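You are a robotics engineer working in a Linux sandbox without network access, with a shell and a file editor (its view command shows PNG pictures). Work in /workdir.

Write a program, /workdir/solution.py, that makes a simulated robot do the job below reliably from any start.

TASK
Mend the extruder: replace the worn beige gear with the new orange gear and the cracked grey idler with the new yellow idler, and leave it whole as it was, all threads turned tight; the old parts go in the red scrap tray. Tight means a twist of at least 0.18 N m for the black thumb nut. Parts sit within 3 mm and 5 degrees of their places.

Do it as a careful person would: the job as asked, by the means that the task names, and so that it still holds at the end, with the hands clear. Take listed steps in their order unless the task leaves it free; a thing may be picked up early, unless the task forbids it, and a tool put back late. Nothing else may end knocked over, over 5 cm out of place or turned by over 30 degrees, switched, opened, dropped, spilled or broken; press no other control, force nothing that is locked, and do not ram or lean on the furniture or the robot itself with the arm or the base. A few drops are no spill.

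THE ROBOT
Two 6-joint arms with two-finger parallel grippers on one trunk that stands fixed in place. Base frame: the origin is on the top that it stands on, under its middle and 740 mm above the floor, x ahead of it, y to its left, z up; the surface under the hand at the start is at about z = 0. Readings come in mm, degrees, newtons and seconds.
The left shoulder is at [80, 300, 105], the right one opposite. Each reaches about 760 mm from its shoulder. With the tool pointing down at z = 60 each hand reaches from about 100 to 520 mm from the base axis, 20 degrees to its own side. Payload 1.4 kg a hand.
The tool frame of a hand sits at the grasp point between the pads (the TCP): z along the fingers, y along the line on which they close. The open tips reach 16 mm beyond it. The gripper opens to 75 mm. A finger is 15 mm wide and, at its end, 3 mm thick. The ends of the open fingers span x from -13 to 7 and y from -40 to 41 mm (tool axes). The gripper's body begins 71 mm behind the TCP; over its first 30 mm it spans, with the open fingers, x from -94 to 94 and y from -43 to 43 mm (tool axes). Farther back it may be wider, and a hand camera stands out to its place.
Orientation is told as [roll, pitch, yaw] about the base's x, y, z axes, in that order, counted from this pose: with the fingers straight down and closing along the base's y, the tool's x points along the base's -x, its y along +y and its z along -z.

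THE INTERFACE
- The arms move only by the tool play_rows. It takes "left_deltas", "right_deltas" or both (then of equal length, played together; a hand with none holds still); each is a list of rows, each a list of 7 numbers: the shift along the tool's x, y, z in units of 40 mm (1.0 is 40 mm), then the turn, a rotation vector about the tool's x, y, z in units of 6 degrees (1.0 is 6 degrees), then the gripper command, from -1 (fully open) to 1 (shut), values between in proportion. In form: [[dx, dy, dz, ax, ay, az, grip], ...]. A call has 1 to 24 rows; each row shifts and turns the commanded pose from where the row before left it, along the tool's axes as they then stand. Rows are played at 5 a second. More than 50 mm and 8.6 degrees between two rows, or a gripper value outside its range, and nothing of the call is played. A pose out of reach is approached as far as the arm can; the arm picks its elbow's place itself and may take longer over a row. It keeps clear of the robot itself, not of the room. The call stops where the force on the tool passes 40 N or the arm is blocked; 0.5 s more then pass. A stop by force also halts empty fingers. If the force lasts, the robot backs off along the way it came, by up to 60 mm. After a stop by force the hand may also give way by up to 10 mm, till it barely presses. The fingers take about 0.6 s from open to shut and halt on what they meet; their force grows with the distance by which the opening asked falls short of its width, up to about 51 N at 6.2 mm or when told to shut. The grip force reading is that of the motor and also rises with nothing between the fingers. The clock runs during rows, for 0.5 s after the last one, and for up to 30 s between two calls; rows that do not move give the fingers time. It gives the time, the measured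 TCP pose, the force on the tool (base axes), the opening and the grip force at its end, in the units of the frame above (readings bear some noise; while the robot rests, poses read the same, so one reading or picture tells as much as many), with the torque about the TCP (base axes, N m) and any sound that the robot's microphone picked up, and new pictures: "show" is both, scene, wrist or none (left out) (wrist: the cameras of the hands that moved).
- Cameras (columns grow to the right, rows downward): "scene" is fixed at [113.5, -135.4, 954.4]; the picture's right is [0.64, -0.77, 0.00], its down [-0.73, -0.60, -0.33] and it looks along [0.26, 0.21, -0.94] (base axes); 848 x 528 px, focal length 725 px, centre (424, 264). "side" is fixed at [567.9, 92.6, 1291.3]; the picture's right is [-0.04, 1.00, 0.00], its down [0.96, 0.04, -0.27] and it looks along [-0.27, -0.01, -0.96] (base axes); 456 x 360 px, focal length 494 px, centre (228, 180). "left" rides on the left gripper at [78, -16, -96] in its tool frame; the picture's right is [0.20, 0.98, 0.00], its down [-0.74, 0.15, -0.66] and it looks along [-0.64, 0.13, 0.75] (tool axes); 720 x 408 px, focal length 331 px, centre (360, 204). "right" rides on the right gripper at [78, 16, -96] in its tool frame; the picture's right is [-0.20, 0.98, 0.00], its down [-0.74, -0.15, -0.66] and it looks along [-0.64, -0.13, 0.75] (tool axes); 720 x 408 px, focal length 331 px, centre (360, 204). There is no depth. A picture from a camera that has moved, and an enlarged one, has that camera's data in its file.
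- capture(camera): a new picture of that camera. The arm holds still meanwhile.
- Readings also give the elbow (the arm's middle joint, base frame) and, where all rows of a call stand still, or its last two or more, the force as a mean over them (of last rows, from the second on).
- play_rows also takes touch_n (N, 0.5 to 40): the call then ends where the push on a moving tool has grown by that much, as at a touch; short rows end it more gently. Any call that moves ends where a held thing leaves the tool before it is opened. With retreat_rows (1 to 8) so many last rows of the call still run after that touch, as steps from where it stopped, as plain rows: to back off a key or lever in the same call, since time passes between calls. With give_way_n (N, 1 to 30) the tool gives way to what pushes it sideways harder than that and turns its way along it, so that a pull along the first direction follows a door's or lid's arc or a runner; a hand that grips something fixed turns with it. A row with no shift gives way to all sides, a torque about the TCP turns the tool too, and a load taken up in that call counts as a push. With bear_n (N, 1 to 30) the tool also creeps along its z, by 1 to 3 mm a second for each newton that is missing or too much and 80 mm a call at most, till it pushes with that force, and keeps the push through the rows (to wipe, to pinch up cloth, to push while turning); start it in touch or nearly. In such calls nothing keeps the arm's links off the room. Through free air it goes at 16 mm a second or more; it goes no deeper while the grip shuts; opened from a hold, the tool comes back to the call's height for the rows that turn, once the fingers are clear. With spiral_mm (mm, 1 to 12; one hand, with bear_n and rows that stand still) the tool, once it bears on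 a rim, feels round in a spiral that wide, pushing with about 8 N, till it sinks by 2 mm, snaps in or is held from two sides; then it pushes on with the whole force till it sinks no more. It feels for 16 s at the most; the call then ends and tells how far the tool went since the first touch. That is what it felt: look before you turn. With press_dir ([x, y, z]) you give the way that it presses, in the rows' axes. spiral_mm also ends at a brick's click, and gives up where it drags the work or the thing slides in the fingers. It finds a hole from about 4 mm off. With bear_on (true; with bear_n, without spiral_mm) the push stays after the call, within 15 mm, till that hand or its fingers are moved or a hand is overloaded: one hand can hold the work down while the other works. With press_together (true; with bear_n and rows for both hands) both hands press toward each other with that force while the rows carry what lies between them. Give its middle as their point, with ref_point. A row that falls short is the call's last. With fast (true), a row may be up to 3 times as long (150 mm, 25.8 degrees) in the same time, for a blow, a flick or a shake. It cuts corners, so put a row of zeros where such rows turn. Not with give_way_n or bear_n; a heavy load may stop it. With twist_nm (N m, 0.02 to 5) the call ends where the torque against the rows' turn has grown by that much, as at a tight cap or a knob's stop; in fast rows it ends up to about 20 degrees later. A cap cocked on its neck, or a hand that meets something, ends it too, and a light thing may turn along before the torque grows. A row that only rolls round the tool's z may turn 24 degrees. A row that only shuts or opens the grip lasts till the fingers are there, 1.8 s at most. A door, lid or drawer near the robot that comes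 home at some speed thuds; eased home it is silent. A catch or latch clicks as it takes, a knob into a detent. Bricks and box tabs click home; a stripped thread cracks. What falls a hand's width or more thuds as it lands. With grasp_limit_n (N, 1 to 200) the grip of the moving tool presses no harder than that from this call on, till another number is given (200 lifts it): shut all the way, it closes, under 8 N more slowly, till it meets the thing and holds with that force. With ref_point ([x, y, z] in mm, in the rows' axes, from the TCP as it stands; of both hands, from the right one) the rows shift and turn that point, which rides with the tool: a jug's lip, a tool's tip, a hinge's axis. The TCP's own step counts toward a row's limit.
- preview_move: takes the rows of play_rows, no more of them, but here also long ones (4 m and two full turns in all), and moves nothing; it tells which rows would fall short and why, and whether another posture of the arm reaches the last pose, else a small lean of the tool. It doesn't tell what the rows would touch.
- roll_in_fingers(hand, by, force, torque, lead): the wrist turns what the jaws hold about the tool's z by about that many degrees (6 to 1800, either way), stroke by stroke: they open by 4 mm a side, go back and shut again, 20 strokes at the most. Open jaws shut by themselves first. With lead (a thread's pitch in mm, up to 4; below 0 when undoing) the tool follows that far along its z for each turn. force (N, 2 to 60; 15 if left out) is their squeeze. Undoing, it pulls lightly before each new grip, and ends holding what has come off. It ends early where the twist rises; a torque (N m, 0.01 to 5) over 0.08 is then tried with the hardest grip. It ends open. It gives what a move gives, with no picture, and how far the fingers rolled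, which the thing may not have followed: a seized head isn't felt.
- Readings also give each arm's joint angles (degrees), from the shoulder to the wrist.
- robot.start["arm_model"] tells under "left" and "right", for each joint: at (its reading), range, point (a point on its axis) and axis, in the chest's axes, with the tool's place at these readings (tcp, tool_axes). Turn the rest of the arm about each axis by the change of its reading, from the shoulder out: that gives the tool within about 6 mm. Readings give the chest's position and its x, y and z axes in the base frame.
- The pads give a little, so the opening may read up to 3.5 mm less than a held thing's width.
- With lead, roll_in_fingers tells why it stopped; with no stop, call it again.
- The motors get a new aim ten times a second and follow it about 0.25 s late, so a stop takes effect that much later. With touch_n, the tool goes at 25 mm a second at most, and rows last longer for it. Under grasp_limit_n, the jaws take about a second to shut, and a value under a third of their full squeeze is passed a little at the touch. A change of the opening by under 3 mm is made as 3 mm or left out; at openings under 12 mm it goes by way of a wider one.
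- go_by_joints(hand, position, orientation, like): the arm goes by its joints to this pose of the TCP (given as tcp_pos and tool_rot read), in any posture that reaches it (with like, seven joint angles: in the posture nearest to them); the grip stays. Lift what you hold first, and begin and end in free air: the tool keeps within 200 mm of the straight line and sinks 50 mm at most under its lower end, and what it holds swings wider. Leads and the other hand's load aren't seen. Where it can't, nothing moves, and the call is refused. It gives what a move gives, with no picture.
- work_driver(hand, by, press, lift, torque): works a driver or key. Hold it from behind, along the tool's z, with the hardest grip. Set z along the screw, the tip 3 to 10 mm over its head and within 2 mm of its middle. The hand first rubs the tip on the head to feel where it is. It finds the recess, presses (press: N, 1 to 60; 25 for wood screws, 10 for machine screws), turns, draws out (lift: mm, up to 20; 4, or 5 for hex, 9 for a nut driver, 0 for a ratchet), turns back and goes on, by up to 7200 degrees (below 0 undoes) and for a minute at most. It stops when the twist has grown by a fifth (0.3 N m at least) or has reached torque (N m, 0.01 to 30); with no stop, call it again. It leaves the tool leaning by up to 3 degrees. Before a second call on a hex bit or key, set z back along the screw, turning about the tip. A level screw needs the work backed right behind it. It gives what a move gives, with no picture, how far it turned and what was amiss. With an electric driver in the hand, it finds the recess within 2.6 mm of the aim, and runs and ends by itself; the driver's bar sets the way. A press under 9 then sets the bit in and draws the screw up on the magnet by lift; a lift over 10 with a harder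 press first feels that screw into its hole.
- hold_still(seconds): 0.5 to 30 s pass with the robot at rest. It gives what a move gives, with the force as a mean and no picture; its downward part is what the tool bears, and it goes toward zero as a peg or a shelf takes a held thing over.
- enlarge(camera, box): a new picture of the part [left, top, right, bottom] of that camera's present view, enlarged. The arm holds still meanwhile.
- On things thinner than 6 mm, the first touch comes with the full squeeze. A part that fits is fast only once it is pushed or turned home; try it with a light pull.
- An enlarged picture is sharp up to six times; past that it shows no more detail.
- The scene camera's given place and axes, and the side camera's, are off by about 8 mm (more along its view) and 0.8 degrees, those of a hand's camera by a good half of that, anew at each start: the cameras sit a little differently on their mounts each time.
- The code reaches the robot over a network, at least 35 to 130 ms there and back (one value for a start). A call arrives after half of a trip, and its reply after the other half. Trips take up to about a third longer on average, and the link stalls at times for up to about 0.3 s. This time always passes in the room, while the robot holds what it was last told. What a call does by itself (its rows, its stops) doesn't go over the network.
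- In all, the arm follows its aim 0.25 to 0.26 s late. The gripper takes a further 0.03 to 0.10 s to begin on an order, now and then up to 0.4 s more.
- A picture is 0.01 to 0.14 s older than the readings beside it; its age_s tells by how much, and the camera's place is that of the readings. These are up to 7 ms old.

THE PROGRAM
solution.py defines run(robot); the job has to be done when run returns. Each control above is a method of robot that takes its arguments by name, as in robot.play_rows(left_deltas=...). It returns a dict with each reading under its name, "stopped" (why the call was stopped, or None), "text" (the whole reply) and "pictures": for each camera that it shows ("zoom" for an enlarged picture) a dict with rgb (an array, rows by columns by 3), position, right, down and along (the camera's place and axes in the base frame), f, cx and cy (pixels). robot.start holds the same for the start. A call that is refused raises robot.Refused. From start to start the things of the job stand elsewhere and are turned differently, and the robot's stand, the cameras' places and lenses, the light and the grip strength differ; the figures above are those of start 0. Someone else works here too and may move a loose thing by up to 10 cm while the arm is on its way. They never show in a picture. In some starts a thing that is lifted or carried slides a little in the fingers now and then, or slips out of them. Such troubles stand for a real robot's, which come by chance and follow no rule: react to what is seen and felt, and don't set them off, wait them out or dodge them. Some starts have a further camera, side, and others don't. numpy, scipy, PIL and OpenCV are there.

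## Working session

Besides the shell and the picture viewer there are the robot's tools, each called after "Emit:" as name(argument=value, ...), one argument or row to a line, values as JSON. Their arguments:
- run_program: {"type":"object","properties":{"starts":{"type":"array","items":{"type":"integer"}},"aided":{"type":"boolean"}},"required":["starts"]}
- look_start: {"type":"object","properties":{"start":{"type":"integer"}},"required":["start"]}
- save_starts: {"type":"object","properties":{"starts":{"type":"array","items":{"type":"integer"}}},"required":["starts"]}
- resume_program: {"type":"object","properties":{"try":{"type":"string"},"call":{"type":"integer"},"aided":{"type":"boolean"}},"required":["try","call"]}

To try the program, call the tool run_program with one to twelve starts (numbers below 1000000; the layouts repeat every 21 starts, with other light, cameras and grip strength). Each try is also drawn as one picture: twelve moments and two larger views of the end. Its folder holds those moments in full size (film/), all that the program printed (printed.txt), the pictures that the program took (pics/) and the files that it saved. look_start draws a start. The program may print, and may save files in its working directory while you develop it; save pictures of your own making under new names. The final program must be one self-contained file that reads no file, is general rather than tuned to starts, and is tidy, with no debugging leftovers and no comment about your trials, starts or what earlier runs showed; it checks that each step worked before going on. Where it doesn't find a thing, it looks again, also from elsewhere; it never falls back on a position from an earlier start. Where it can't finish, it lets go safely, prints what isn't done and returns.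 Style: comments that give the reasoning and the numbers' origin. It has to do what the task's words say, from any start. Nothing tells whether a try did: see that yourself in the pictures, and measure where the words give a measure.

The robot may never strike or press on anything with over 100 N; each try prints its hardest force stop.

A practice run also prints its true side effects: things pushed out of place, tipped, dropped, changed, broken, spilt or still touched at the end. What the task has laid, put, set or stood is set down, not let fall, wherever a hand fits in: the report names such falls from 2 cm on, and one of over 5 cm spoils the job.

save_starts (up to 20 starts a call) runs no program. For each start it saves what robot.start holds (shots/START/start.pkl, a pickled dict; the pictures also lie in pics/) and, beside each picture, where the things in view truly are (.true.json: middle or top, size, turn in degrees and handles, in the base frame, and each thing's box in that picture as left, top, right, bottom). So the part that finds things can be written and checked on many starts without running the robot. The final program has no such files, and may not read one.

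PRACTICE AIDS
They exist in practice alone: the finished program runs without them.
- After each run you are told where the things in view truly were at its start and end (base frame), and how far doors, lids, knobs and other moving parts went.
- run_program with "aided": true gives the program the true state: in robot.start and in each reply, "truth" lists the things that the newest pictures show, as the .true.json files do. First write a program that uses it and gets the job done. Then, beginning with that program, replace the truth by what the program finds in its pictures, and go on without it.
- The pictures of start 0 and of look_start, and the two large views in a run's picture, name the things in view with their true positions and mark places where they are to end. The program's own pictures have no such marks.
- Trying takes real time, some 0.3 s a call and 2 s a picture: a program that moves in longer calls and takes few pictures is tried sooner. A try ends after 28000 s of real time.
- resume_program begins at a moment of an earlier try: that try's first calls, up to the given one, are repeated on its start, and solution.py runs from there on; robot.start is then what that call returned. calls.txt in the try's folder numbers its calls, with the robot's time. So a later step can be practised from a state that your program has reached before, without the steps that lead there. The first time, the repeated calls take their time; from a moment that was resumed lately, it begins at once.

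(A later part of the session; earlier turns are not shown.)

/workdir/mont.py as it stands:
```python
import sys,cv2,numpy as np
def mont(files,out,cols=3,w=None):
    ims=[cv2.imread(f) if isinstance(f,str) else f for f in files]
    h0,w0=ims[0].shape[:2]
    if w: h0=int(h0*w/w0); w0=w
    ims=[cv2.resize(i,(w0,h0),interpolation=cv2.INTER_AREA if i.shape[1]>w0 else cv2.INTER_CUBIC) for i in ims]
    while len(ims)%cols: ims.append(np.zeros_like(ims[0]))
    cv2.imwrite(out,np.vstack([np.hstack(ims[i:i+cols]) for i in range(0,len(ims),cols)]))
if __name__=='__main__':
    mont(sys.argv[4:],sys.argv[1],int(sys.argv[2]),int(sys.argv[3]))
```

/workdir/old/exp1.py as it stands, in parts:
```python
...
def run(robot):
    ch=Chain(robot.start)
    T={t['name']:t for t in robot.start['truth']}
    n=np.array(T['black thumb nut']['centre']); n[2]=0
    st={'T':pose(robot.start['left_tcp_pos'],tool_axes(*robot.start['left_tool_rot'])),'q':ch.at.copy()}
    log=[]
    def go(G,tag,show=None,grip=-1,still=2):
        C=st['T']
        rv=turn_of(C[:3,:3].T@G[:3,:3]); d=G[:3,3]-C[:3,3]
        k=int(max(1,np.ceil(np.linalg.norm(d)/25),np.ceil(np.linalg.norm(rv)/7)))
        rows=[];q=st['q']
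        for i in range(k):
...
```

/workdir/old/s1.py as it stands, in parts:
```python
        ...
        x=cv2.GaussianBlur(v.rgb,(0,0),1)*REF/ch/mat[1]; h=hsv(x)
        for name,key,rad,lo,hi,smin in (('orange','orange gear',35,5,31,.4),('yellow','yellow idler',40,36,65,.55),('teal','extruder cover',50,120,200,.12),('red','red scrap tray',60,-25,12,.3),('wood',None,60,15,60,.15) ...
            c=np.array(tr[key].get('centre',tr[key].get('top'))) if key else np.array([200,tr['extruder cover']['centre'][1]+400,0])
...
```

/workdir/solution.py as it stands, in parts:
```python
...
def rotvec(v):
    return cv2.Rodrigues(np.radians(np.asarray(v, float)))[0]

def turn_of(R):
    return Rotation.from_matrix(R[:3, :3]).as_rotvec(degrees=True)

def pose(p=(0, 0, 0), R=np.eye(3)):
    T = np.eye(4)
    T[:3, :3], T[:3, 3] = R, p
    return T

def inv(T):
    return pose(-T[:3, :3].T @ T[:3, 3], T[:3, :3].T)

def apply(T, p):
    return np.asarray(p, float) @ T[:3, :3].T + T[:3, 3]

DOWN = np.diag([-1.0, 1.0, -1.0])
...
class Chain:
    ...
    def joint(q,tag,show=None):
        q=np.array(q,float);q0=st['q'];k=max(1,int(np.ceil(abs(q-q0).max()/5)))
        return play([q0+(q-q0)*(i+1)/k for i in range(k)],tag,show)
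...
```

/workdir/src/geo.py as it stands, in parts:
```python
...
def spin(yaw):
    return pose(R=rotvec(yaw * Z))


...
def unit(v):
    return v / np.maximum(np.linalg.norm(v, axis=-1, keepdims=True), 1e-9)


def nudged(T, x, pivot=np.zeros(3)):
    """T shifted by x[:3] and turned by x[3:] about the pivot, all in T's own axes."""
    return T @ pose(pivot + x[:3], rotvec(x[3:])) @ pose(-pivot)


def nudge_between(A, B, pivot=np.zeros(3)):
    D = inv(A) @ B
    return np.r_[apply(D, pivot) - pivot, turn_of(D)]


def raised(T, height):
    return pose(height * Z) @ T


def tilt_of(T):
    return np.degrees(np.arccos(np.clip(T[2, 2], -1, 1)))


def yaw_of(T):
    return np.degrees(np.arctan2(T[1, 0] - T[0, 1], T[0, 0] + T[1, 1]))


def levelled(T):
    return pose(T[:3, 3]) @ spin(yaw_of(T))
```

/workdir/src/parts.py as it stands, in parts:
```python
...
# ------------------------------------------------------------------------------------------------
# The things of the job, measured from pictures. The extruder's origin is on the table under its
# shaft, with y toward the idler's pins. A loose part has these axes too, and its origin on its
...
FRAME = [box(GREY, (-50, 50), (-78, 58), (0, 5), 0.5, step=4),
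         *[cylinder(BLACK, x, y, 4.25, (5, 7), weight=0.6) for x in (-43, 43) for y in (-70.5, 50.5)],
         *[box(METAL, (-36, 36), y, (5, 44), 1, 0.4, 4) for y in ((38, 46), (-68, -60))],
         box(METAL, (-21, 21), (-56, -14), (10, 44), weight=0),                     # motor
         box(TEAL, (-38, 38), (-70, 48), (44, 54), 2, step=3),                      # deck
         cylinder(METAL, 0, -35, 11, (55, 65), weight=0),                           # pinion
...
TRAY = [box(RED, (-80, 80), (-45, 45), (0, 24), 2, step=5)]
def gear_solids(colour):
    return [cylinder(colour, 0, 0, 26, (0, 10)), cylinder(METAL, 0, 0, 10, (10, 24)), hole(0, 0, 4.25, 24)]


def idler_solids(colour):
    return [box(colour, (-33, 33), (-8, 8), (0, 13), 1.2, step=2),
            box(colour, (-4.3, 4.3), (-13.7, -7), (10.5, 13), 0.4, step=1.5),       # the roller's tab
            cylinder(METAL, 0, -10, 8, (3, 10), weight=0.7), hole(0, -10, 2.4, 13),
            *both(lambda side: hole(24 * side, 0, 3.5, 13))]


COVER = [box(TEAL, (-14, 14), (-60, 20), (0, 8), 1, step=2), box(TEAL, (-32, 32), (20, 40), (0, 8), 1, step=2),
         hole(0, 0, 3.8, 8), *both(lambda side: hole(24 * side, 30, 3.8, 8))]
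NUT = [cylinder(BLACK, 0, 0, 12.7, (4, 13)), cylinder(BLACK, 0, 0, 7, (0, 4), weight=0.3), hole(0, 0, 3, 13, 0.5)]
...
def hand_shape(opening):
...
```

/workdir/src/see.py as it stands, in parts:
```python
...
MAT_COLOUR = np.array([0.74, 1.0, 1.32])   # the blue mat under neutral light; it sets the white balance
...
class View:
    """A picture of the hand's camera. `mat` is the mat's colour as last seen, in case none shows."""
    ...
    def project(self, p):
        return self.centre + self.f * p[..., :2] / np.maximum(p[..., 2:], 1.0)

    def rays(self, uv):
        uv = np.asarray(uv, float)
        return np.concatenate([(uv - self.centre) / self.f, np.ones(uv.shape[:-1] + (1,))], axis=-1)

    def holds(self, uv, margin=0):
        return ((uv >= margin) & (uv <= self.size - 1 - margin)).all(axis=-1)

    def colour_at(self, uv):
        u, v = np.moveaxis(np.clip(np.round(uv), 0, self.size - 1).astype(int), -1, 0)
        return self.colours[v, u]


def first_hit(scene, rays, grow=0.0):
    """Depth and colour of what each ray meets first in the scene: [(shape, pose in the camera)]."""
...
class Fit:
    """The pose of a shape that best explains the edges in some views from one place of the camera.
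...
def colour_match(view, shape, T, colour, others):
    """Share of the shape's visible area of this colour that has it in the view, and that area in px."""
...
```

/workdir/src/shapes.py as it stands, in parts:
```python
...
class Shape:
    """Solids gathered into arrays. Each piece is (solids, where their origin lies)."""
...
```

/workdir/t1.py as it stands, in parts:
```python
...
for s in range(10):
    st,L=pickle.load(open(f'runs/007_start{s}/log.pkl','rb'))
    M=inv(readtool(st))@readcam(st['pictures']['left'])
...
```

View /workdir/v/m1.png

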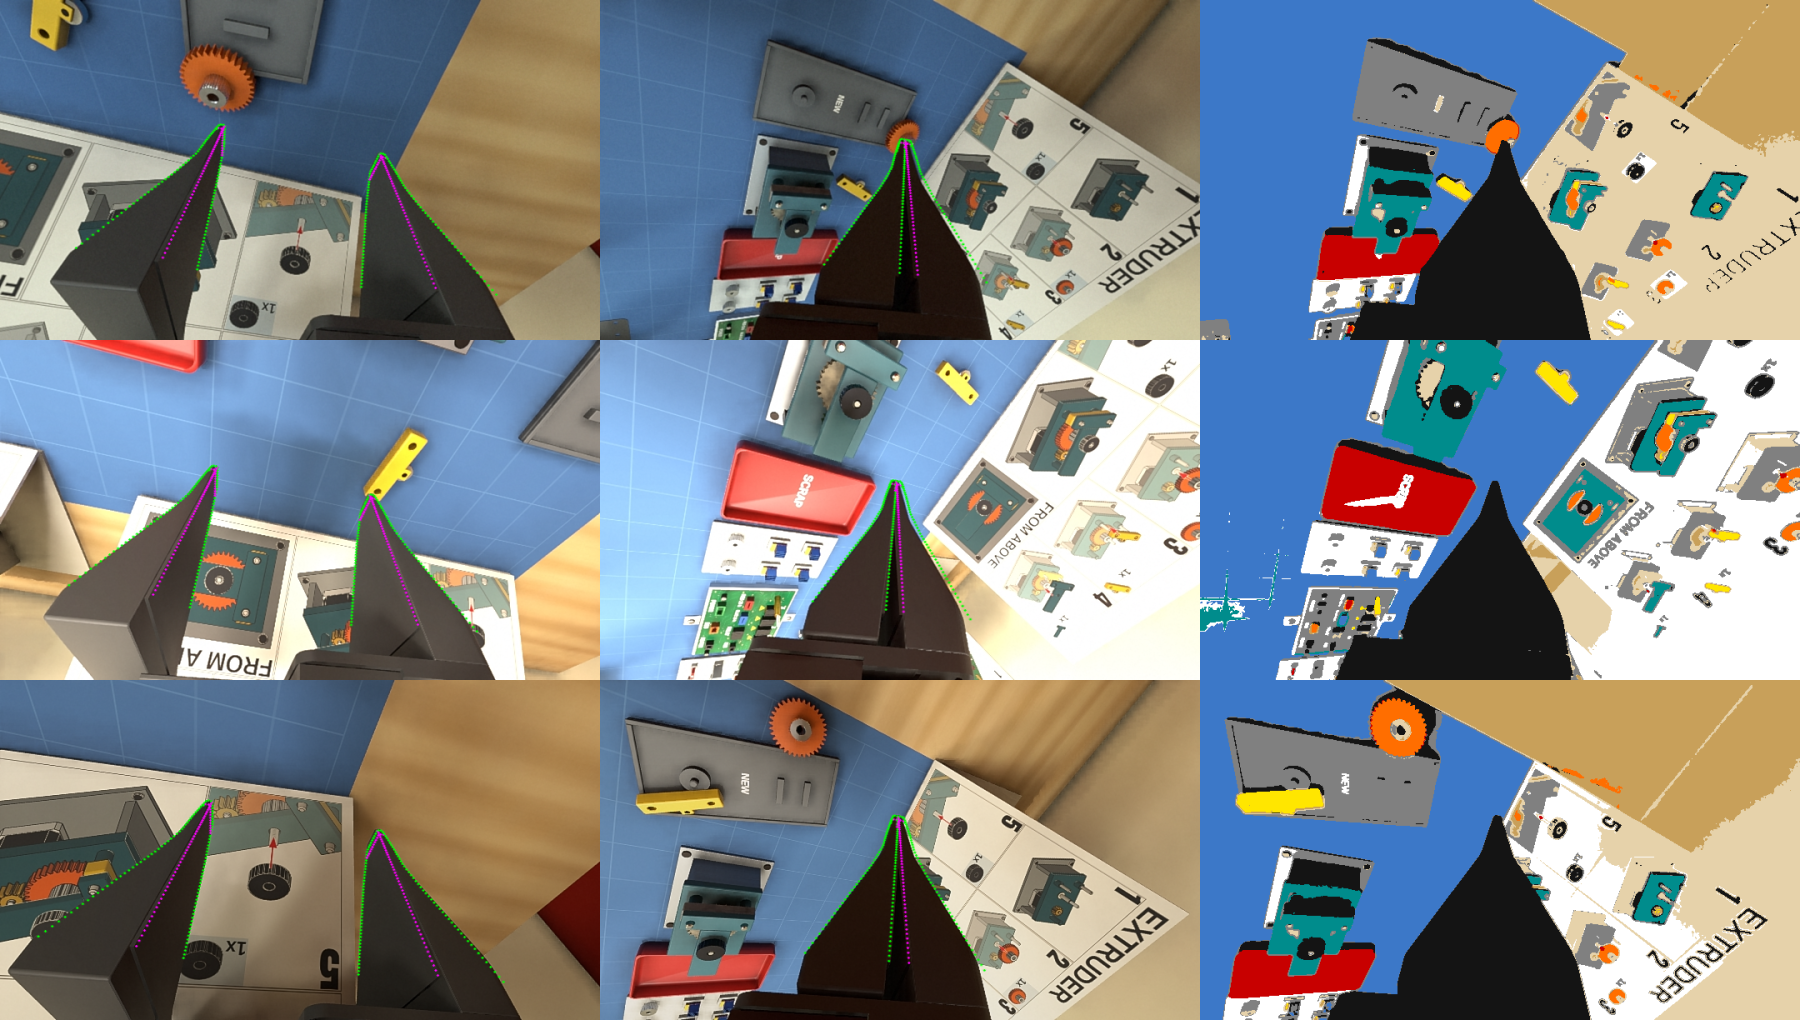

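```bash
cd /workdir && cat > src/arm.py <<'EOF'
from parts import *  # DEV


# ------------------------------------------------------------------------------------------------
# The left arm. All moves are planned in joint angles, where its friction and its errors live.
# ------------------------------------------------------------------------------------------------

class Trouble(Exception):
    """A step didn't come out as it should; it may be tried again."""


class Slipped(Trouble):
    """The part has left the fingers."""


JOINTS = [0, 1, 3, 4, 5, 6]   # the third of the seven angles that are read is always zero
OPEN = 75.0


def tool_reading(reply):
    R = Rotation.from_euler('xyz', reply['left_tool_rot'], degrees=True).as_matrix()
    return pose(reply['left_tcp_pos'], R @ DOWN)


class Chain:
    """Kinematics by the joint axes that the robot tells."""

    def __init__(self, start):
        model, chest = start['arm_model']['left'], np.array(start['chest position'])
        self.at = np.array(model['at'])[JOINTS]
        self.low, self.high = np.array(model['range'])[JOINTS].T
        self.points, self.axes = np.array(model['point'])[JOINTS] + chest, unit(np.array(model['axis'])[JOINTS])
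        self.tool = pose(model['tcp'] + chest, Rotation.from_matrix(np.array(model['tool_axes']).T).as_matrix())
        self.base = self.points[0] * [1, 1, 0]

    def frames(self, q):
        T, points, axes = np.eye(4), [], []
        for p, a, angle in zip(self.points, self.axes, q - self.at):
            points.append(apply(T, p))
            axes.append(T[:3, :3] @ a)
            R = rotvec(a * angle)
            T = T @ pose(p - R @ p, R)
        return T @ self.tool, np.array(points), np.array(axes)

    def fk(self, q):
        return self.frames(q)[0]

    def ik(self, T, q=None):
        if q is None:   # begin with the elbow up and the arm pointing at the place
            bearing = np.degrees(np.arctan2(*(T[:3, 3] - self.base)[1::-1]))
            q = [-bearing, 15, 80, 75, 90, (bearing - yaw_of(T @ pose(R=DOWN)) + 180) % 360 - 180]
        q = np.array(q, float)
        for _ in range(30):
            now, points, axes = self.frames(q)
            miss = np.r_[T[:3, 3] - now[:3, 3], turn_of(T @ inv(now))]
            if np.abs(miss).max() < 0.003:
                q[5] = (q[5] + 180) % 360 - 180
                return q
            J = np.vstack([np.radians(np.cross(axes, now[:3, 3] - points)).T, axes.T])
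            step = np.linalg.solve(J.T @ J + 1e-4 * np.eye(6), J.T @ miss)
            q += step * min(1.0, 20 / np.abs(step).max())
        return None

    def margin(self, q):
        return -99.0 if q is None else min((q - self.low).min(), (self.high - q).min())


class Arm:
    # Each joint trails its aim by up to a degree. An approach that always turns the joints the same
    # way (that of a descent) and ends slowly leaves the same lag each time, so it can be allowed for.
    BACK = np.array([1.5, 1.5, 2.5, -2.5, 1.5, 1.5])
    RAMP = [1, 1, 0.8, 0.6, 0.4, 0.3, 0.2, 0.1, 0]
    TRAVEL_HEIGHT = 155.0   # a held part then passes 25 mm over the extruder's stud

    def __init__(self, robot):
        self.robot, self.chain = robot, Chain(robot.start)
        self.error = np.zeros(8)   # what the six joints truly differ from their readings, and two sags
        self.lag = np.array([0.5, 1.05, 0.35, -0.2, 0.7, 0.6])
        self.grip, self.holding = -1.0, False
        self.note(robot.start)
        self.aim, self.aim_known = self.q.copy(), True

    def note(self, reply):
        self.reply, self.opening = reply, reply['left_gripper_width']
        angles = np.array(reply['left_joint angles'])[JOINTS]
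        finer = self.chain.ik(tool_reading(reply), angles)
        self.q = angles if finer is None else finer

    def deviation(self, q, error):
        """Shoulder and elbow sag in proportion to how far out from them the wrist is."""
        points = self.chain.frames(q)[1]
        levers = np.linalg.norm((points[3] - points[1:3])[:, :2], axis=1) / 250 - 0.8
        return error[:6] + np.r_[0, error[6:8] * levers, 0, 0, 0]

    def tool_at(self, q, error=None):
        return self.chain.fk(q + self.deviation(q, self.error if error is None else error))

    @property
    def tool(self):
        return self.tool_at(self.q)

    def joints_for(self, T, near=None):
        q = self.chain.ik(T, near)
        return None if q is None else q - self.deviation(q, self.error)

    def reach(self, T):
        q = self.joints_for(T)
        if self.chain.margin(q) < -25:
            raise Trouble('a place is out of reach')
        return q

    def play(self, aims, rest=1, **options):
        """Runs through the aims, in rows of up to 36 mm and 6 degrees, and rests."""
        rows, last = [], self.aim
        for aim in aims:
            aim = np.clip(aim, self.chain.low + 1, self.chain.high - 1)
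            whole = nudge_between(self.chain.fk(last), self.chain.fk(aim))
            count = max(np.linalg.norm(whole[:3]) / 36, np.linalg.norm(whole[3:]) / 6, np.abs(aim - last).max() / 5)
            for q in np.linspace(last, aim, int(count) + 2)[1:]:
                step = nudge_between(self.chain.fk(last), self.chain.fk(q))
                rows.append([*(step[:3] / 40), *(step[3:] / 6), self.grip])
                last = q
        rows += [[0] * 6 + [self.grip]] * rest
        self.aim = last
        for first in range(0, len(rows), 24):
            reply = self.robot.play_rows(left_deltas=rows[first:first + 24], **options)
            self.note(reply)
            say('  play', len(rows), self.q - self.aim, reply['left_force'], self.opening, reply['stopped'], extra(reply))  # DEV
            if reply['stopped'] or 'out of reach' in reply['text']:
                self.interrupted()
            if self.holding and self.opening < 6:
                self.holding = False
                raise Slipped('the part slipped out of the fingers')
            if reply['stopped'] or 'out of reach' in reply['text']:
                raise Trouble('the arm was stopped')

    def interrupted(self):
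        """The robot has set the aim by itself, somewhere near the present pose."""
        self.aim, self.aim_known = self.q.copy(), False

    def set_opening(self, opening):
        self.grip = float(np.clip(1 - 2 * opening / OPEN, -1, 1))
        self.play([], rest=5)

    def line(self, shift, step=4.0):
        """Aims that carry the tool straight on from the present aim."""
        start, q, aims = self.chain.fk(self.aim), self.aim, []
        for share in np.linspace(0, 1, int(np.linalg.norm(shift) / step) + 2)[1:]:
            q = self.chain.ik(pose(share * shift) @ start, q)
            if q is None:
                break
            aims.append(q)
        return aims

    def shift(self, shift, step=4.0):
        self.play(self.line(np.asarray(shift, float), step))

    def rise(self):
        """Straight up to the travelling height, where the aim is made sure of again if need be."""
        height = self.TRAVEL_HEIGHT - self.tool[2, 3]
        if height > 10:
            self.shift(height * Z, 15)
        if not self.aim_known:
            q = np.clip(self.q, self.chain.low + 2, self.chain.high - 2)
            T = self.chain.fk(q)
            angles = Rotation.from_matrix(T[:3, :3] @ DOWN).as_euler('xyz', degrees=True)
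            self.note(self.robot.go_by_joints(hand='left', position=T[:3, 3].tolist(), orientation=angles.tolist(),
                                              like=np.insert(q, 2, 0).tolist()))
            say('  resync', self.q - q, self.reply['stopped'], extra(self.reply))  # DEV
            self.aim, self.aim_known = q, True

    def swing(self, q):
        """To joint angles high over the table. A long swing is made with the arm drawn in."""
        self.rise()
        aims = [q]
        if abs(q[0] - self.aim[0]) > 12:
            drawn_in = [[a[0], 5, 85, 85, 90, a[5]] if a[1] > 15 else a for a in (self.aim, q)]
            aims = [np.array(a, float) for a in drawn_in] + aims
        self.play(aims)

    def travel(self, T):
        """To the pose, from straight above."""
        height = max(self.TRAVEL_HEIGHT - T[2, 3], 0)
        self.swing(self.reach(raised(T, height)))
        steps = np.linspace(height, 0, int(height / 15) + 2)[1:]
        self.play([self.reach(raised(T, h)) + self.lag for h in steps if h > 18])

    def settle(self, T, onward=None):
        """The slow approach to a pose from 20 mm higher up. With onward, it runs on by that shift."""
        q = self.reach(T)
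        aims = [q + self.lag - share * self.BACK for share in self.RAMP]
        if onward is not None:
            shares = np.linspace(0, 1, int(np.linalg.norm(onward) / 2.5) + 2)[1:]
            aims += [self.reach(pose(share * onward) @ T) + self.lag for share in shares]
        self.play(aims)
        if onward is None and np.abs(q - self.q).max() < 2:
            self.lag += 0.8 * (q - self.q)
EOF
cat > src/bench.py <<'EOF'
from arm import *  # DEV


# ------------------------------------------------------------------------------------------------
# What is where on the bench, as the hand's camera finds it
# ------------------------------------------------------------------------------------------------

def grasp(y, tips, yaw, x=0.0):
    """The tool in a part's axes, pointing down, with the fingertips (16 mm past the TCP) at that height."""
    return pose((x, y, tips + 16)) @ spin(yaw) @ pose(R=DOWN)


class Part:
    """seat: its place in the extruder. entry: how far over the seat it meets the stud or the pins.
    grasps: (tool pose, width held, cost). A round part may lie and be held at any yaw."""

    def __init__(self, name, solids, colour, seat=(0, 0, 0), entry=0, grasps=(), is_round=False):
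        self.name, self.solids, self.colour, self.shape = name, solids, colour, Shape((solids, (0, 0, 0)))
        self.seat, self.entry, self.grasps, self.is_round = pose(seat), entry, grasps, is_round
        self.radius = np.linalg.norm((self.shape.points - self.shape.middle)[:, :2], axis=1).max()
        self.pose = None   # where it was last seen lying loose


def gear(name, colour):
    return Part(name, gear_solids(colour), colour, (0, 0, 55), 46, [(grasp(0, 12, -90), 20, 0)], True)


def idler(name, colour):
    # By its ends the fingers stay clear of the gear's hub, and a push goes evenly onto both pins.
    grasps = [(grasp(0, 3, -90), 66, 0), (grasp(0, 3, 90), 66, 1)]
    grasps += [(grasp(0, 3, yaw, x), 16, 4) for yaw, x in ((0, 17), (180, -17))]
    return Part(name, idler_solids(colour), colour, (0, 30, 67), 25, grasps)


class Look:
    """Views from one place, with the camera's pose and the hand as it stands in them."""

    def __init__(self, view, q, opening):
        self.views, self.q, self.hand = [view], q.copy(), hand_shape(opening)


class Bench:
    CELL, CORNER, CELLS = 5.0, np.array([-100.0, -350.0]), (180, 240)   # the map of the table
    PIVOT = np.array([0.0, 0.0, 75.0])   # the extruder's pose matters most round its shaft

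    def __init__(self, robot, arm):
        self.robot, self.arm = robot, arm
        picture = robot.start['pictures']['left']
        axes = Rotation.from_matrix(np.array([picture[k] for k in ('right', 'down', 'along')]).T)
        self.mount = inv(tool_reading(robot.start)) @ pose(picture['position'], axes.as_matrix())
        self.mat = 110 * MAT_COLOUR
        self.nut = Part('thumb nut', NUT, BLACK, (0, 0, 88), 13, [(grasp(0, 3, -90), 25.4, 0)], True)
        self.cover = Part('cover', COVER, TEAL, (0, 0, 80), 21,
                          [(grasp(9, 1.5, -90), 28, 0), (grasp(-12, 1.5, 90), 28, 2)])
        self.old_gear, self.new_gear = gear('old gear', BEIGE), gear('new gear', ORANGE)
        self.old_idler, self.new_idler = idler('old idler', GREY), idler('new idler', YELLOW)
        self.tray = Part('scrap tray', TRAY, RED)
        self.parts = [self.nut, self.cover, self.old_gear, self.new_gear, self.old_idler, self.new_idler]
        self.stack = [self.old_gear, self.old_idler, self.cover, self.nut]   # what sits on the extruder
        self.held, self.in_hand = None, None
        self.extruder, self.doubt = None, None
        self.room = self.leaflets = None

    # --- taking pictures

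    def look(self, close_on=None):
        """A picture, and an enlarged one round the given points of the room."""
        view = View(self.robot.capture(camera='left')['pictures']['left'], self.mat)
        self.mat = view.mat
        look = Look(view, self.arm.q, self.arm.opening)
        if close_on is not None:
            uv = view.project(apply(inv(self.camera(look)), close_on))
            size = view.size * np.clip((1.25 * np.ptp(uv, axis=0) / view.size).max(), 0.33, 0.6)
            corner = np.clip((uv.min(0) + uv.max(0) - size) / 2, 0, view.size - size)
            box = [int(v) for v in (*corner, *(corner + size))]
            look.views.append(View(self.robot.enlarge(camera='left', box=box)['pictures']['zoom'], self.mat))
        keep(self, look)  # DEV
        return look

    def camera(self, look):
        return self.arm.tool_at(look.q) @ self.mount

    def assembly(self):
        return Shape((FRAME, (0, 0, 0)), *[(part.solids, part.seat[:3, 3]) for part in self.stack])

    def others(self, look, but):
        """What may stand before or behind the thing `but`, in the camera's axes."""
        scene = [(look.hand, inv(self.mount))]
        if self.held and self.held is not but:
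            scene.append((self.held.shape, inv(self.mount) @ self.in_hand))
        if but is not None and self.extruder is not None:
            scene.append((self.assembly(), inv(self.camera(look)) @ self.extruder))
        return scene

    def fit(self, look, part, guess, spread):
        """Fits a part, or with None the extruder. Poses are in the room's axes."""
        shape, camera = part.shape if part else self.assembly(), self.camera(look)
        others = self.others(look, part)
        fit = Fit([(view, shape, others) for view in look.views], inv(camera) @ guess, spread,
                  None if part else self.PIVOT)
        fit.match, fit.area = colour_match(look.views[0], shape, fit.pose, part.colour if part else TEAL, others)
        shown(look, part, shape, fit, others)  # DEV
        fit.pose = camera @ fit.pose
        return fit

    # --- calibration

    def calibrate_camera(self):
        """The camera sits up to 9 mm off its told place; the open fingers show where it is."""
        look = self.look()
        fit = Fit([(look.views[0], look.hand, [])], inv(self.mount), [5, 4, 5, 0.25, 0.25, 0.25], self.mount[:3, 3])
        say('mount', nudge_between(inv(self.mount), fit.pose, self.mount[:3, 3]), fit.quality)  # DEV
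        if fit.quality > 0.6:
            self.mount = inv(fit.pose)
        return fit.quality > 0.6

    def learn(self, look, fit):
        """The extruder is screwed down level, so each sight of it tells of the joints' errors (Kalman filter)."""
        seen = inv(self.camera(look)) @ fit.pose
        if self.extruder is None:
            self.extruder = levelled(fit.pose)
            self.extruder[2, 3] = 0
            self.doubt = np.diag(np.array([1, 2, 2, 2, 2, 2, 0.7, 0.7, 40, 40, 2, 0.2, 0.2, 15]) ** 2)

        def expected(x):
            camera = self.arm.tool_at(look.q, self.arm.error + x[:8]) @ self.mount
            return nudge_between(seen, inv(camera) @ nudged(self.extruder, x[8:]), self.PIVOT)

        x = np.zeros(14)
        for _ in range(2):
            miss = expected(x)
            J = np.array([expected(x + 0.01 * e) - miss for e in np.eye(14)]).T * 100
            # Besides the picture's noise there is about 0.25 degrees of play in each joint.
            noise = np.linalg.inv(fit.information + 1e-3 * np.eye(6)) + 0.25 ** 2 * J[:, :6] @ J[:, :6].T
            noise += np.diag([0.7, 0.7, 0.7, 0.3, 0.3, 0.3]) ** 2
            gain = self.doubt @ J.T @ np.linalg.inv(J @ self.doubt @ J.T + noise)
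            x = gain @ (J @ x - miss)
        say('  learn', expected(np.zeros(14)), '->', self.arm.error + x[:8], self.extruder[:3, 3])  # DEV
        self.arm.error += x[:8]
        self.extruder = nudged(self.extruder, x[8:])
        self.doubt = (np.eye(14) - gain @ J) @ self.doubt
        return self.camera(look) @ seen

    def see_extruder(self, look, spread=(3, 3, 3, 0.8, 0.8, 0.8)):
        """The extruder's pose as it shows from here, which is what counts for a move from here."""
        for widen in (1, 3):
            fit = self.fit(look, None, self.extruder, widen * np.array(spread))
            if fit.quality > 0.4 and fit.samples > 80:
                return self.learn(look, fit)
        return None

    # --- finding things

    def blobs(self, look, colour):
        view = look.views[0]
        mask = cv2.morphologyEx((view.colours == colour).astype(np.uint8), cv2.MORPH_OPEN, np.ones((3, 3)))
        count, labels = cv2.connectedComponents(cv2.dilate(mask, np.ones((7, 7))))
        for k in range(1, count):
            uv = np.argwhere((labels == k) & (mask > 0))[:, ::-1]
            if len(uv) > 60:
                yield uv

    def overlap(self, look, shape, T, colour, blob):
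        """How well a pose (in the camera) covers a blob, and the pixels from its middle to the blob's."""
        view = look.views[0]
        uv = np.r_[np.clip(view.project(apply(T, shape.points)), 0, view.size - 1), blob]
        grid = np.stack(np.meshgrid(*np.linspace(uv.min(0), uv.max(0), 26).T), -1).reshape(-1, 2)
        grid = grid[np.isinf(first_hit([(look.hand, inv(self.mount))], view.rays(grid), 1.0)[0])]
        expected, found = first_hit([(shape, T)], view.rays(grid))[1] == colour, view.colour_at(grid) == colour
        if not expected.any() or not found.any():
            return 0.0, np.zeros(2)
        return (expected & found).sum() / (expected | found).sum(), grid[found].mean(0) - grid[expected].mean(0)

    def detect(self, look, part, near=None):
        """The best match for a part (None: the extruder) anywhere in the picture: (score, fit) or None."""
        view, camera, found = look.views[0], self.camera(look), []
        shape, colour = (part.shape, part.colour) if part else (self.assembly(), TEAL)
        height = shape.middle[2] + 4 if part else 60
        extent = np.ptp(shape.points, axis=0)

        def on_table(uv):
            ray = camera[:3, :3] @ view.rays(uv)
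            return camera[:3, 3] + ray * (height - camera[2, 3]) / min(ray[2], -0.05)

        for blob in self.blobs(look, colour):
            middle = on_table(blob.mean(0))
            area = len(blob) * (apply(inv(camera), middle)[2] / view.f) ** 2
            if not 0.15 < area / (extent[0] * extent[1]) < 2.5 or np.linalg.norm(middle - self.arm.chain.base) > 620:
                continue
            if near is not None and np.linalg.norm((middle - near)[:2]) > 160:
                continue
            guesses = []
            for yaw in [0] if part and part.is_round else range(0, 360, 15):
                T = pose(middle) @ spin(yaw) @ pose(-np.r_[shape.middle[:2], height - (4 if part else 0)])
                T[:3, 3] += on_table(blob.mean(0) + self.overlap(look, shape, inv(camera) @ T, colour, blob)[1]) - middle
                guesses.append((self.overlap(look, shape, inv(camera) @ T, colour, blob)[0], T))
            tilt = 12 if part else 3
            for cover, T in sorted(guesses, key=lambda g: -g[0])[:4]:
                if cover > 0.3:
                    fit = self.fit(look, part, T, [7, 7, 10, tilt, tilt, 8])
                    cover = self.overlap(look, shape, inv(camera) @ fit.pose, colour, blob)[0]
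                    found.append((fit.quality * cover * min(1, fit.area * area / len(blob) / (0.35 * extent[0] * extent[1])), fit))
        return max(found, key=lambda f: f[0], default=(0, None))

    # --- the map

    def draw_map(self, looks):
        """From the survey: how far each spot is from anything but bare mat, and from the leaflets."""
        cells = np.stack(np.meshgrid(*map(np.arange, self.CELLS), indexing='ij'), -1) * self.CELL + self.CORNER
        cells = np.dstack([cells, 0 * cells[..., 0]]).reshape(-1, 3)
        votes, paper = np.zeros(len(cells)), np.zeros(self.CELLS, np.uint8)
        for look in looks:
            view, p = look.views[0], apply(inv(self.camera(look)), cells)
            shows = view.holds(view.project(p)) & (p[:, 2] > 50)
            shows[shows] = np.isinf(first_hit(self.others(look, None), p[shows] / p[shows, 2:], 3.0)[0])
            colour = np.where(shows, view.colour_at(view.project(p)), -1)
            votes += np.where(colour == MAT, 1.5, np.where(shows, -1, 0))
            # Paper is a pale patch that, with its drawings filled in, is larger than any pale thing that lies flat.
            pale = np.isin(colour, (WHITE, BEIGE)).reshape(self.CELLS).astype(np.uint8)
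            bare = np.isin(colour, (MAT, WOOD, RED)).reshape(self.CELLS)
            pale = cv2.morphologyEx(pale, cv2.MORPH_CLOSE, np.ones((25, 25))) * ~bare
            pale = cv2.morphologyEx(cv2.morphologyEx(pale, cv2.MORPH_CLOSE, np.ones((3, 3))), cv2.MORPH_OPEN, np.ones((7, 7)))
            count, labels, stats, _ = cv2.connectedComponentsWithStats(pale)
            paper |= np.isin(labels, [k for k in range(1, count) if stats[k, 4] * self.CELL ** 2 > 35000])

        def distance(mask):
            return cv2.distanceTransform(mask.astype(np.uint8), cv2.DIST_L2, 5) * self.CELL

        self.room = distance(cv2.medianBlur((votes.reshape(self.CELLS) > 0).astype(np.uint8), 3))
        self.leaflets = distance(paper == 0) - distance(paper)

    def from_map(self, table, points):
        i, j = np.clip(np.round((points[:, :2] - self.CORNER) / self.CELL).astype(int), 0, np.array(self.CELLS) - 1).T
        return table[i, j]
EOF
cat > src/dbg.py <<'EOF'
import pickle, time
np.set_printoptions(suppress=True,precision=2,linewidth=200)
_LOG=open('log.txt','w'); _N=[0]; QUIET=[False]
def _f(a): return f'{a:.2f}' if isinstance(a,(float,np.floating)) else str(a)
def say(*a):
    print(*map(_f,a),file=_LOG,flush=True)
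def extra(reply):
    return ' | '.join(l for l in reply['text'].split('\n') if l and not l.startswith(('time','left_','right_','chest','left j','right j','truth','picture')))[:700]
def keep(bench,look):
    _N[0]+=1; look.n=_N[0]
    say('LOOK',look.n,'t',bench.arm.reply.get('time'),'tcp',bench.arm.tool[:3,3])
    pickle.dump(dict(views=[(v.rgb.astype(np.uint8),v.f,v.centre,v.mat) for v in look.views],q=look.q,opening=bench.arm.opening,camera=bench.camera(look),mount=bench.mount,
        extruder=bench.extruder,stack=[p.name for p in bench.stack],held=bench.held and bench.held.name,in_hand=bench.in_hand,poses={p.name:p.pose for p in bench.parts},error=bench.arm.error.copy()),open(f'look{look.n:03d}.pkl','wb'))
def shown(look,part,shape,fit,others):
    if QUIET[0]: return
    say('  fit',getattr(look,'n',0),part.name if part else 'extruder',f'q {fit.quality:.2f} n {fit.samples} match {fit.match:.2f} area {fit.area:.0f}',nudge_between(fit.guess,fit.pose,fit.pivot))
    best=look.__dict__.setdefault('best',{}); k=part.name if part else 'extruder'
    if k not in best or fit.quality>best[k][0]: best[k]=(fit.quality,fit.pose)
    pickle.dump(best,open(f'fits{getattr(look,"n",0):03d}.pkl','wb'))
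EOF
cat > build.py <<'EOF'
import sys,re
final='final' in sys.argv
out=[]
for n in ['head','geo','shapes','see','parts','arm','bench','job']+([] if final else ['dbg'])+[a for a in sys.argv[1:] if a!='final']:
    for l in open(f'/workdir/src/{n}.py'):
        if l.rstrip().endswith('# DEV') and (final or l.startswith('from ')): continue
        out.append(l)
open('/workdir/solution.py','w').write(''.join(out))
EOF
cat > t2.py <<'EOF'
from dev import *
import bench as B, arm as A
from bench import *
from mont import mont
import time
for m in (A,B): m.say=lambda *a:None; m.shown=lambda *a:None
class R: pass
ims=[]
for s in map(int,sys.argv[1:]):
    st,L=pickle.load(open(f'runs/007_start{s}/log.pkl','rb')); r=R(); r.start=st
    tr={t['name']:t for _,_,x in L for t in x['truth']}
    arm=Arm(r); b=Bench(r,arm); t0=time.time()
    v0=View(st['pictures']['left'],b.mat); b.mat=v0.mat
    b.mount=inv(Fit([(v0,hand_shape(75),[])],inv(b.mount),[5,4,5,.25,.25,.25],b.mount[:3,3]).pose)
    looks=[Look(View(x['pictures']['left'],b.mat),q,0) for t,q,x in L]
    def rep(name,found,part=None):
        o=[]
        for sc,f in found:
            if f is None: o.append('-'); continue
            c=apply(f.pose,part.shape.middle if part else [0,0,94]); T=tr[name]
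            o.append(f"{sc:.2f}/{f.quality:.2f}{(c-T.get('centre',T.get('top'))).round().astype(int)}y{(yaw_of(f.pose)-90*(part is None or part is b.tray)-T['yaw']+180)%360-180:.0f}t{tilt_of(f.pose):.0f}")
        print(s,name[:12],tr[name].get('tilt'),*o)
    found=[b.detect(l,None) for l in looks]; rep('black thumb nut',found)
    k=int(np.argmax([f[0] for f in found])); b.learn(looks[k],found[k][1])
    for l in looks:
        if l is not looks[k]: b.see_extruder(l,(8,8,8,2,2,2))
    print('  err',arm.error,b.extruder[:3,3],yaw_of(b.extruder))
    for name,part in (('red scrap tray',b.tray),('orange gear',b.new_gear),('yellow idler',b.new_idler)):
        rep(name,[b.detect(l,part) for l in looks],part)
    b.draw_map(looks); print('  time',time.time()-t0)
    ims.append(np.dstack([np.clip(b.room*3,0,255),(b.room>0)*60,(b.leaflets<=0)*255]).astype(np.uint8)[::-1,::-1])
mont(ims,'v/m1.png',5,360)
EOF
python3 t2.py 0 1 2 3 4 5 6 7 8 9
```

```text
0 black thumb  0 - - 0.43/0.80[-3 -3  0]y-1t0 0.25/0.77[-2 -5 -1]y-1t0 0.56/0.85[-2 -6 -1]y-1t1 0.80/0.92[-4 -7 -3]y-1t1
  err [ 0.06 -0.27 -0.24  0.78  0.89  0.82 -0.   -0.01] [279.34  80.13  -0.21] 0.0726126505645826
0 red scrap tr None - - 0.00/0.00[ 84 -29  12]y15t0 - - 0.69/0.78[-6  5 26]y-180t2
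0 orange gear 0 - 0.69/0.87[ 1 -2 -7]y-53t1 0.72/0.88[ 1 -2 -7]y-65t2 0.72/0.86[  2  -3 -10]y-68t2 0.80/0.93[  3  -2 -13]y-64t4 -
0 yellow idler 0 - - - 0.63/0.84[8 4 4]y-89t4 0.67/0.92[ 1 -1 -1]y91t5 -
  time 3.8261985778808594
1 black thumb  0 - - 0.50/0.73[15  5 -7]y3t1 0.63/0.81[12  3 -4]y3t1 0.72/0.91[ 8  3 -1]y3t1 0.55/0.90[ 6  3 -2]y3t0
  err [-0.01  0.13 -0.68  0.36 -1.29 -2.67 -0.02 -0.02] [282.35 128.39  -0.3 ] 0.18156363672606554
1 red scrap tr None - - 0.00/0.00[ 32 -14  12]y0t0 0.49/0.67[-3 -9 11]y-180t4 0.44/0.74[-38 -31  16]y-90t3 0.69/0.74[-5  5 28]y-180t3
1 orange gear 16 - - 0.80/0.97[ 5 -1 -6]y-24t18 0.81/0.93[2 0 0]y-23t18 0.52/0.98[ 5 -2 -4]y-26t18 -
1 yellow idler 0 - - 0.59/0.85[ 0  3 -1]y90t3 0.67/0.87[ 2 -1  0]y91t6 0.73/0.89[ 3 -4 -3]y90t14 -
  time 4.778131008148193
2 black thumb  0 - - 0.60/0.83[  0   0 -12]y2t5 0.65/0.83[  0  13 -16]y2t4 0.75/0.92[  7  25 -13]y2t4 -
  err [-0.09  0.34 -1.72 -2.99 -1.53 -1.34 -0.03 -0.02] [300.43 130.23   0.03] 0.359732965740545
2 red scrap tr None - - - 0.56/0.69[15  2 20]y-179t2 0.54/0.63[18  5 23]y4t8 0.62/0.68[15  3 27]y-179t7
2 orange gear 0 0.61/0.89[23  4 -3]y-134t2 0.63/0.86[23  0 -4]y-140t2 0.67/0.87[21  1 -4]y-144t1 0.76/0.97[22  2 -5]y-135t1 - -
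2 yellow idler 0 - - - 0.38/0.61[18  1  1]y91t3 0.71/0.86[19  2  4]y90t3 -
  time 4.10771632194519
3 black thumb  0 - 0.76/0.89[ -1 -14  -2]y-2t3 0.70/0.90[-3 -8 -6]y-2t2 0.78/0.88[-2  0 -7]y-2t2 0.18/0.34[268 -80  -4]y-10t4 0.10/0.27[  94 -383  -12]y-12t2
  err [-0.01  0.08 -1.11 -0.96  1.    1.33  0.   -0.02] [289.04 330.34  -0.14] -0.4132110728250325
3 red scrap tr None - - 0.66/0.70[ 2  4 19]y1t2 0.72/0.77[ 2  3 24]y-180t6 0.72/0.78[ 3  7 30]y-1t7 -
3 orange gear 0 0.70/0.89[9 3 0]y-29t1 0.79/0.90[10  2 -1]y-48t3 - 0.29/0.60[463 -60  -1]y-25t3 - -
3 yellow idler 0 0.74/0.93[11  3  0]y90t4 - 0.81/0.93[12  1 -1]y90t4 - - -
  time 4.404569864273071
4 black thumb  0 - 0.77/0.90[-7  0 -9]y-1t3 0.73/0.87[-3  4 -5]y-1t2 0.78/0.84[3 5 0]y-1t2 - 0.09/0.29[ 120 -421    3]y179t7
  err [-0.04  0.04 -0.7   0.13 -2.5   0.23 -0.   -0.01] [282.9  322.93  -0.25] -1.3506970323142813
4 red scrap tr None - - 0.61/0.65[-6 -8 19]y-180t2 0.68/0.72[-7 -6 25]y179t6 0.76/0.82[-7 -2 31]y178t4 -
4 orange gear 10 0.76/0.97[ 9 -4 -2]y-147t10 - 0.70/0.89[ 7 -9  1]y-147t12 0.29/0.58[ 284 -107   -1]y-149t4 - -
4 yellow idler 0 0.84/0.98[ 5 -2 -2]y88t1 0.86/0.96[ 5 -4  1]y88t1 - - - -
  time 4.729398488998413
5 black thumb  0 - - 0.55/0.82[-4 -5 -4]y-0t2 0.67/0.86[-4  1 -8]y-0t3 0.76/0.92[ 0  7 -9]y-0t2 0.51/0.90[ 6  9 -7]y-0t3
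  err [-0.01 -0.23 -0.79 -1.34  0.23  0.48  0.01 -0.01] [289.83 129.27   0.06] 0.25947175239044723
5 red scrap tr None - - - 0.16/0.50[ 7 -6 10]y-178t7 0.51/0.76[-30 -28  17]y90t9 0.64/0.73[ 4 12 26]y179t6
5 orange gear 0 0.67/0.84[15  2 -6]y-36t4 0.73/0.89[11  1 -2]y-37t1 0.69/0.79[13 -1 -9]y-52t3 0.17/0.87[ 389 -292  -10]y-38t14 - -
5 yellow idler 0 - - - 0.55/0.79[9 0 2]y91t2 0.60/0.81[ 9 -1  1]y91t1 -
  time 3.905249834060669
6 black thumb  0 - 0.77/0.92[-8  2 -8]y-1t3 0.78/0.91[-2  5 -5]y-1t2 0.78/0.87[5 5 0]y-1t2 0.18/0.26[ 304 -119    9]y-105t6 0.09/0.25[ 123 -410   -8]y2t2
  err [-0.02 -0.28 -0.49  0.62 -2.22  0.99  0.01 -0.01] [281.   323.95  -0.26] -0.8859690205252198
6 red scrap tr None - - 0.59/0.66[-6 -8 18]y3t6 0.69/0.77[-8 -5 23]y-180t6 0.52/0.79[-7  0 26]y179t6 -
6 orange gear 16 - 0.67/0.79[ 3 -3  7]y16t9 0.21/0.99[ 488 -140   -5]y18t15 0.29/0.60[ 489 -106   -5]y16t1 - -
6 yellow idler 0 0.63/0.82[-7 -5  4]y89t2 0.62/0.86[-5 -7  5]y89t2 0.61/0.92[-2 -8  8]y89t6 0.70/0.91[  1 -10   1]y89t1 - -
  time 5.845396280288696
7 black thumb  0 - - 0.61/0.83[ 7  2 -2]y1t1 0.64/0.84[ 5 -2 -1]y1t1 0.72/0.89[ 2 -5  0]y1t1 0.67/0.88[-1 -6 -1]y0t1
  err [ 0.   -0.12 -0.28  1.13 -0.09 -0.71  0.   -0.01] [277.27 129.22  -0.32] -0.08045428898840203
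7 red scrap tr None - - 0.00/0.00[ 36 -21  12]y0t0 0.00/0.00[ 19 -18  12]y15t0 0.40/0.67[-41 -30  17]y-88t7 0.57/0.64[-9  1 25]y-179t7
7 orange gear 15 0.72/0.92[-2  2 -4]y-149t14 0.71/0.89[-3  1 -2]y-151t15 0.77/0.89[-2  0 -4]y-151t15 0.74/0.85[-1 -1 -9]y-127t15 - -
7 yellow idler 0 0.67/0.93[-24   5   5]y-92t5 - 0.78/0.96[-1  0 -3]y89t3 0.79/0.97[-2 -1 -1]y91t2 - -
  time 4.279079437255859
8 black thumb  0 - - - 0.55/0.82[-7 -5  2]y-2t1 0.60/0.82[ -6 -10   0]y-2t1 0.78/0.91[ -8 -13  -2]y-2t1
  err [ 0.07 -0.35 -0.02  1.32  1.38  2.17  0.01 -0.  ] [226.67  78.93  -0.27] 0.007150028476805714
8 red scrap tr None - - - - 0.30/0.72[-41 -31  13]y-88t3 0.74/0.82[  3 -10   9]y178t3
8 orange gear 11 - 0.67/0.84[-4  1 -2]y-34t11 0.75/0.85[  3  -6 -19]y-25t10 0.69/0.78[ -1  -1 -11]y-31t11 - -
8 yellow idler 27 - - 0.78/0.90[ -5  -3 -12]y-88t3 0.81/0.91[-4 -3 -4]y88t23 0.90/0.96[-4 -2 -3]y90t25 0.54/0.89[-11   5 -14]y-88t16
  time 4.2261803150177
9 black thumb  0 - - - 0.60/0.80[-32   3 -13]y-6t7 0.79/0.91[-15  16 -19]y-6t7 0.43/0.91[  4  19 -14]y-6t7
  err [-0.05 -0.4  -1.08 -4.36  2.    3.01 -0.   -0.02] [297.17 128.5    0.65] -2.565598918920485
9 red scrap tr None - - - 0.43/0.76[ 0 -6  9]y-3t6 0.65/0.74[ 4 -6 11]y-3t2 0.58/0.65[ 5 -3 22]y178t8
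9 orange gear 0 - 0.68/0.90[20 -3  3]y-79t1 0.72/0.92[23 -2 -2]y-82t1 0.68/0.95[24 -1 -1]y-69t3 0.28/0.55[ 304 -295    9]y-76t22 -
9 yellow idler 0 - - - 0.25/0.45[14 22  4]y-94t2 0.72/0.85[14  1 -8]y87t13 0.86/0.96[19  2  1]y88t3
  time 3.799868106842041
```

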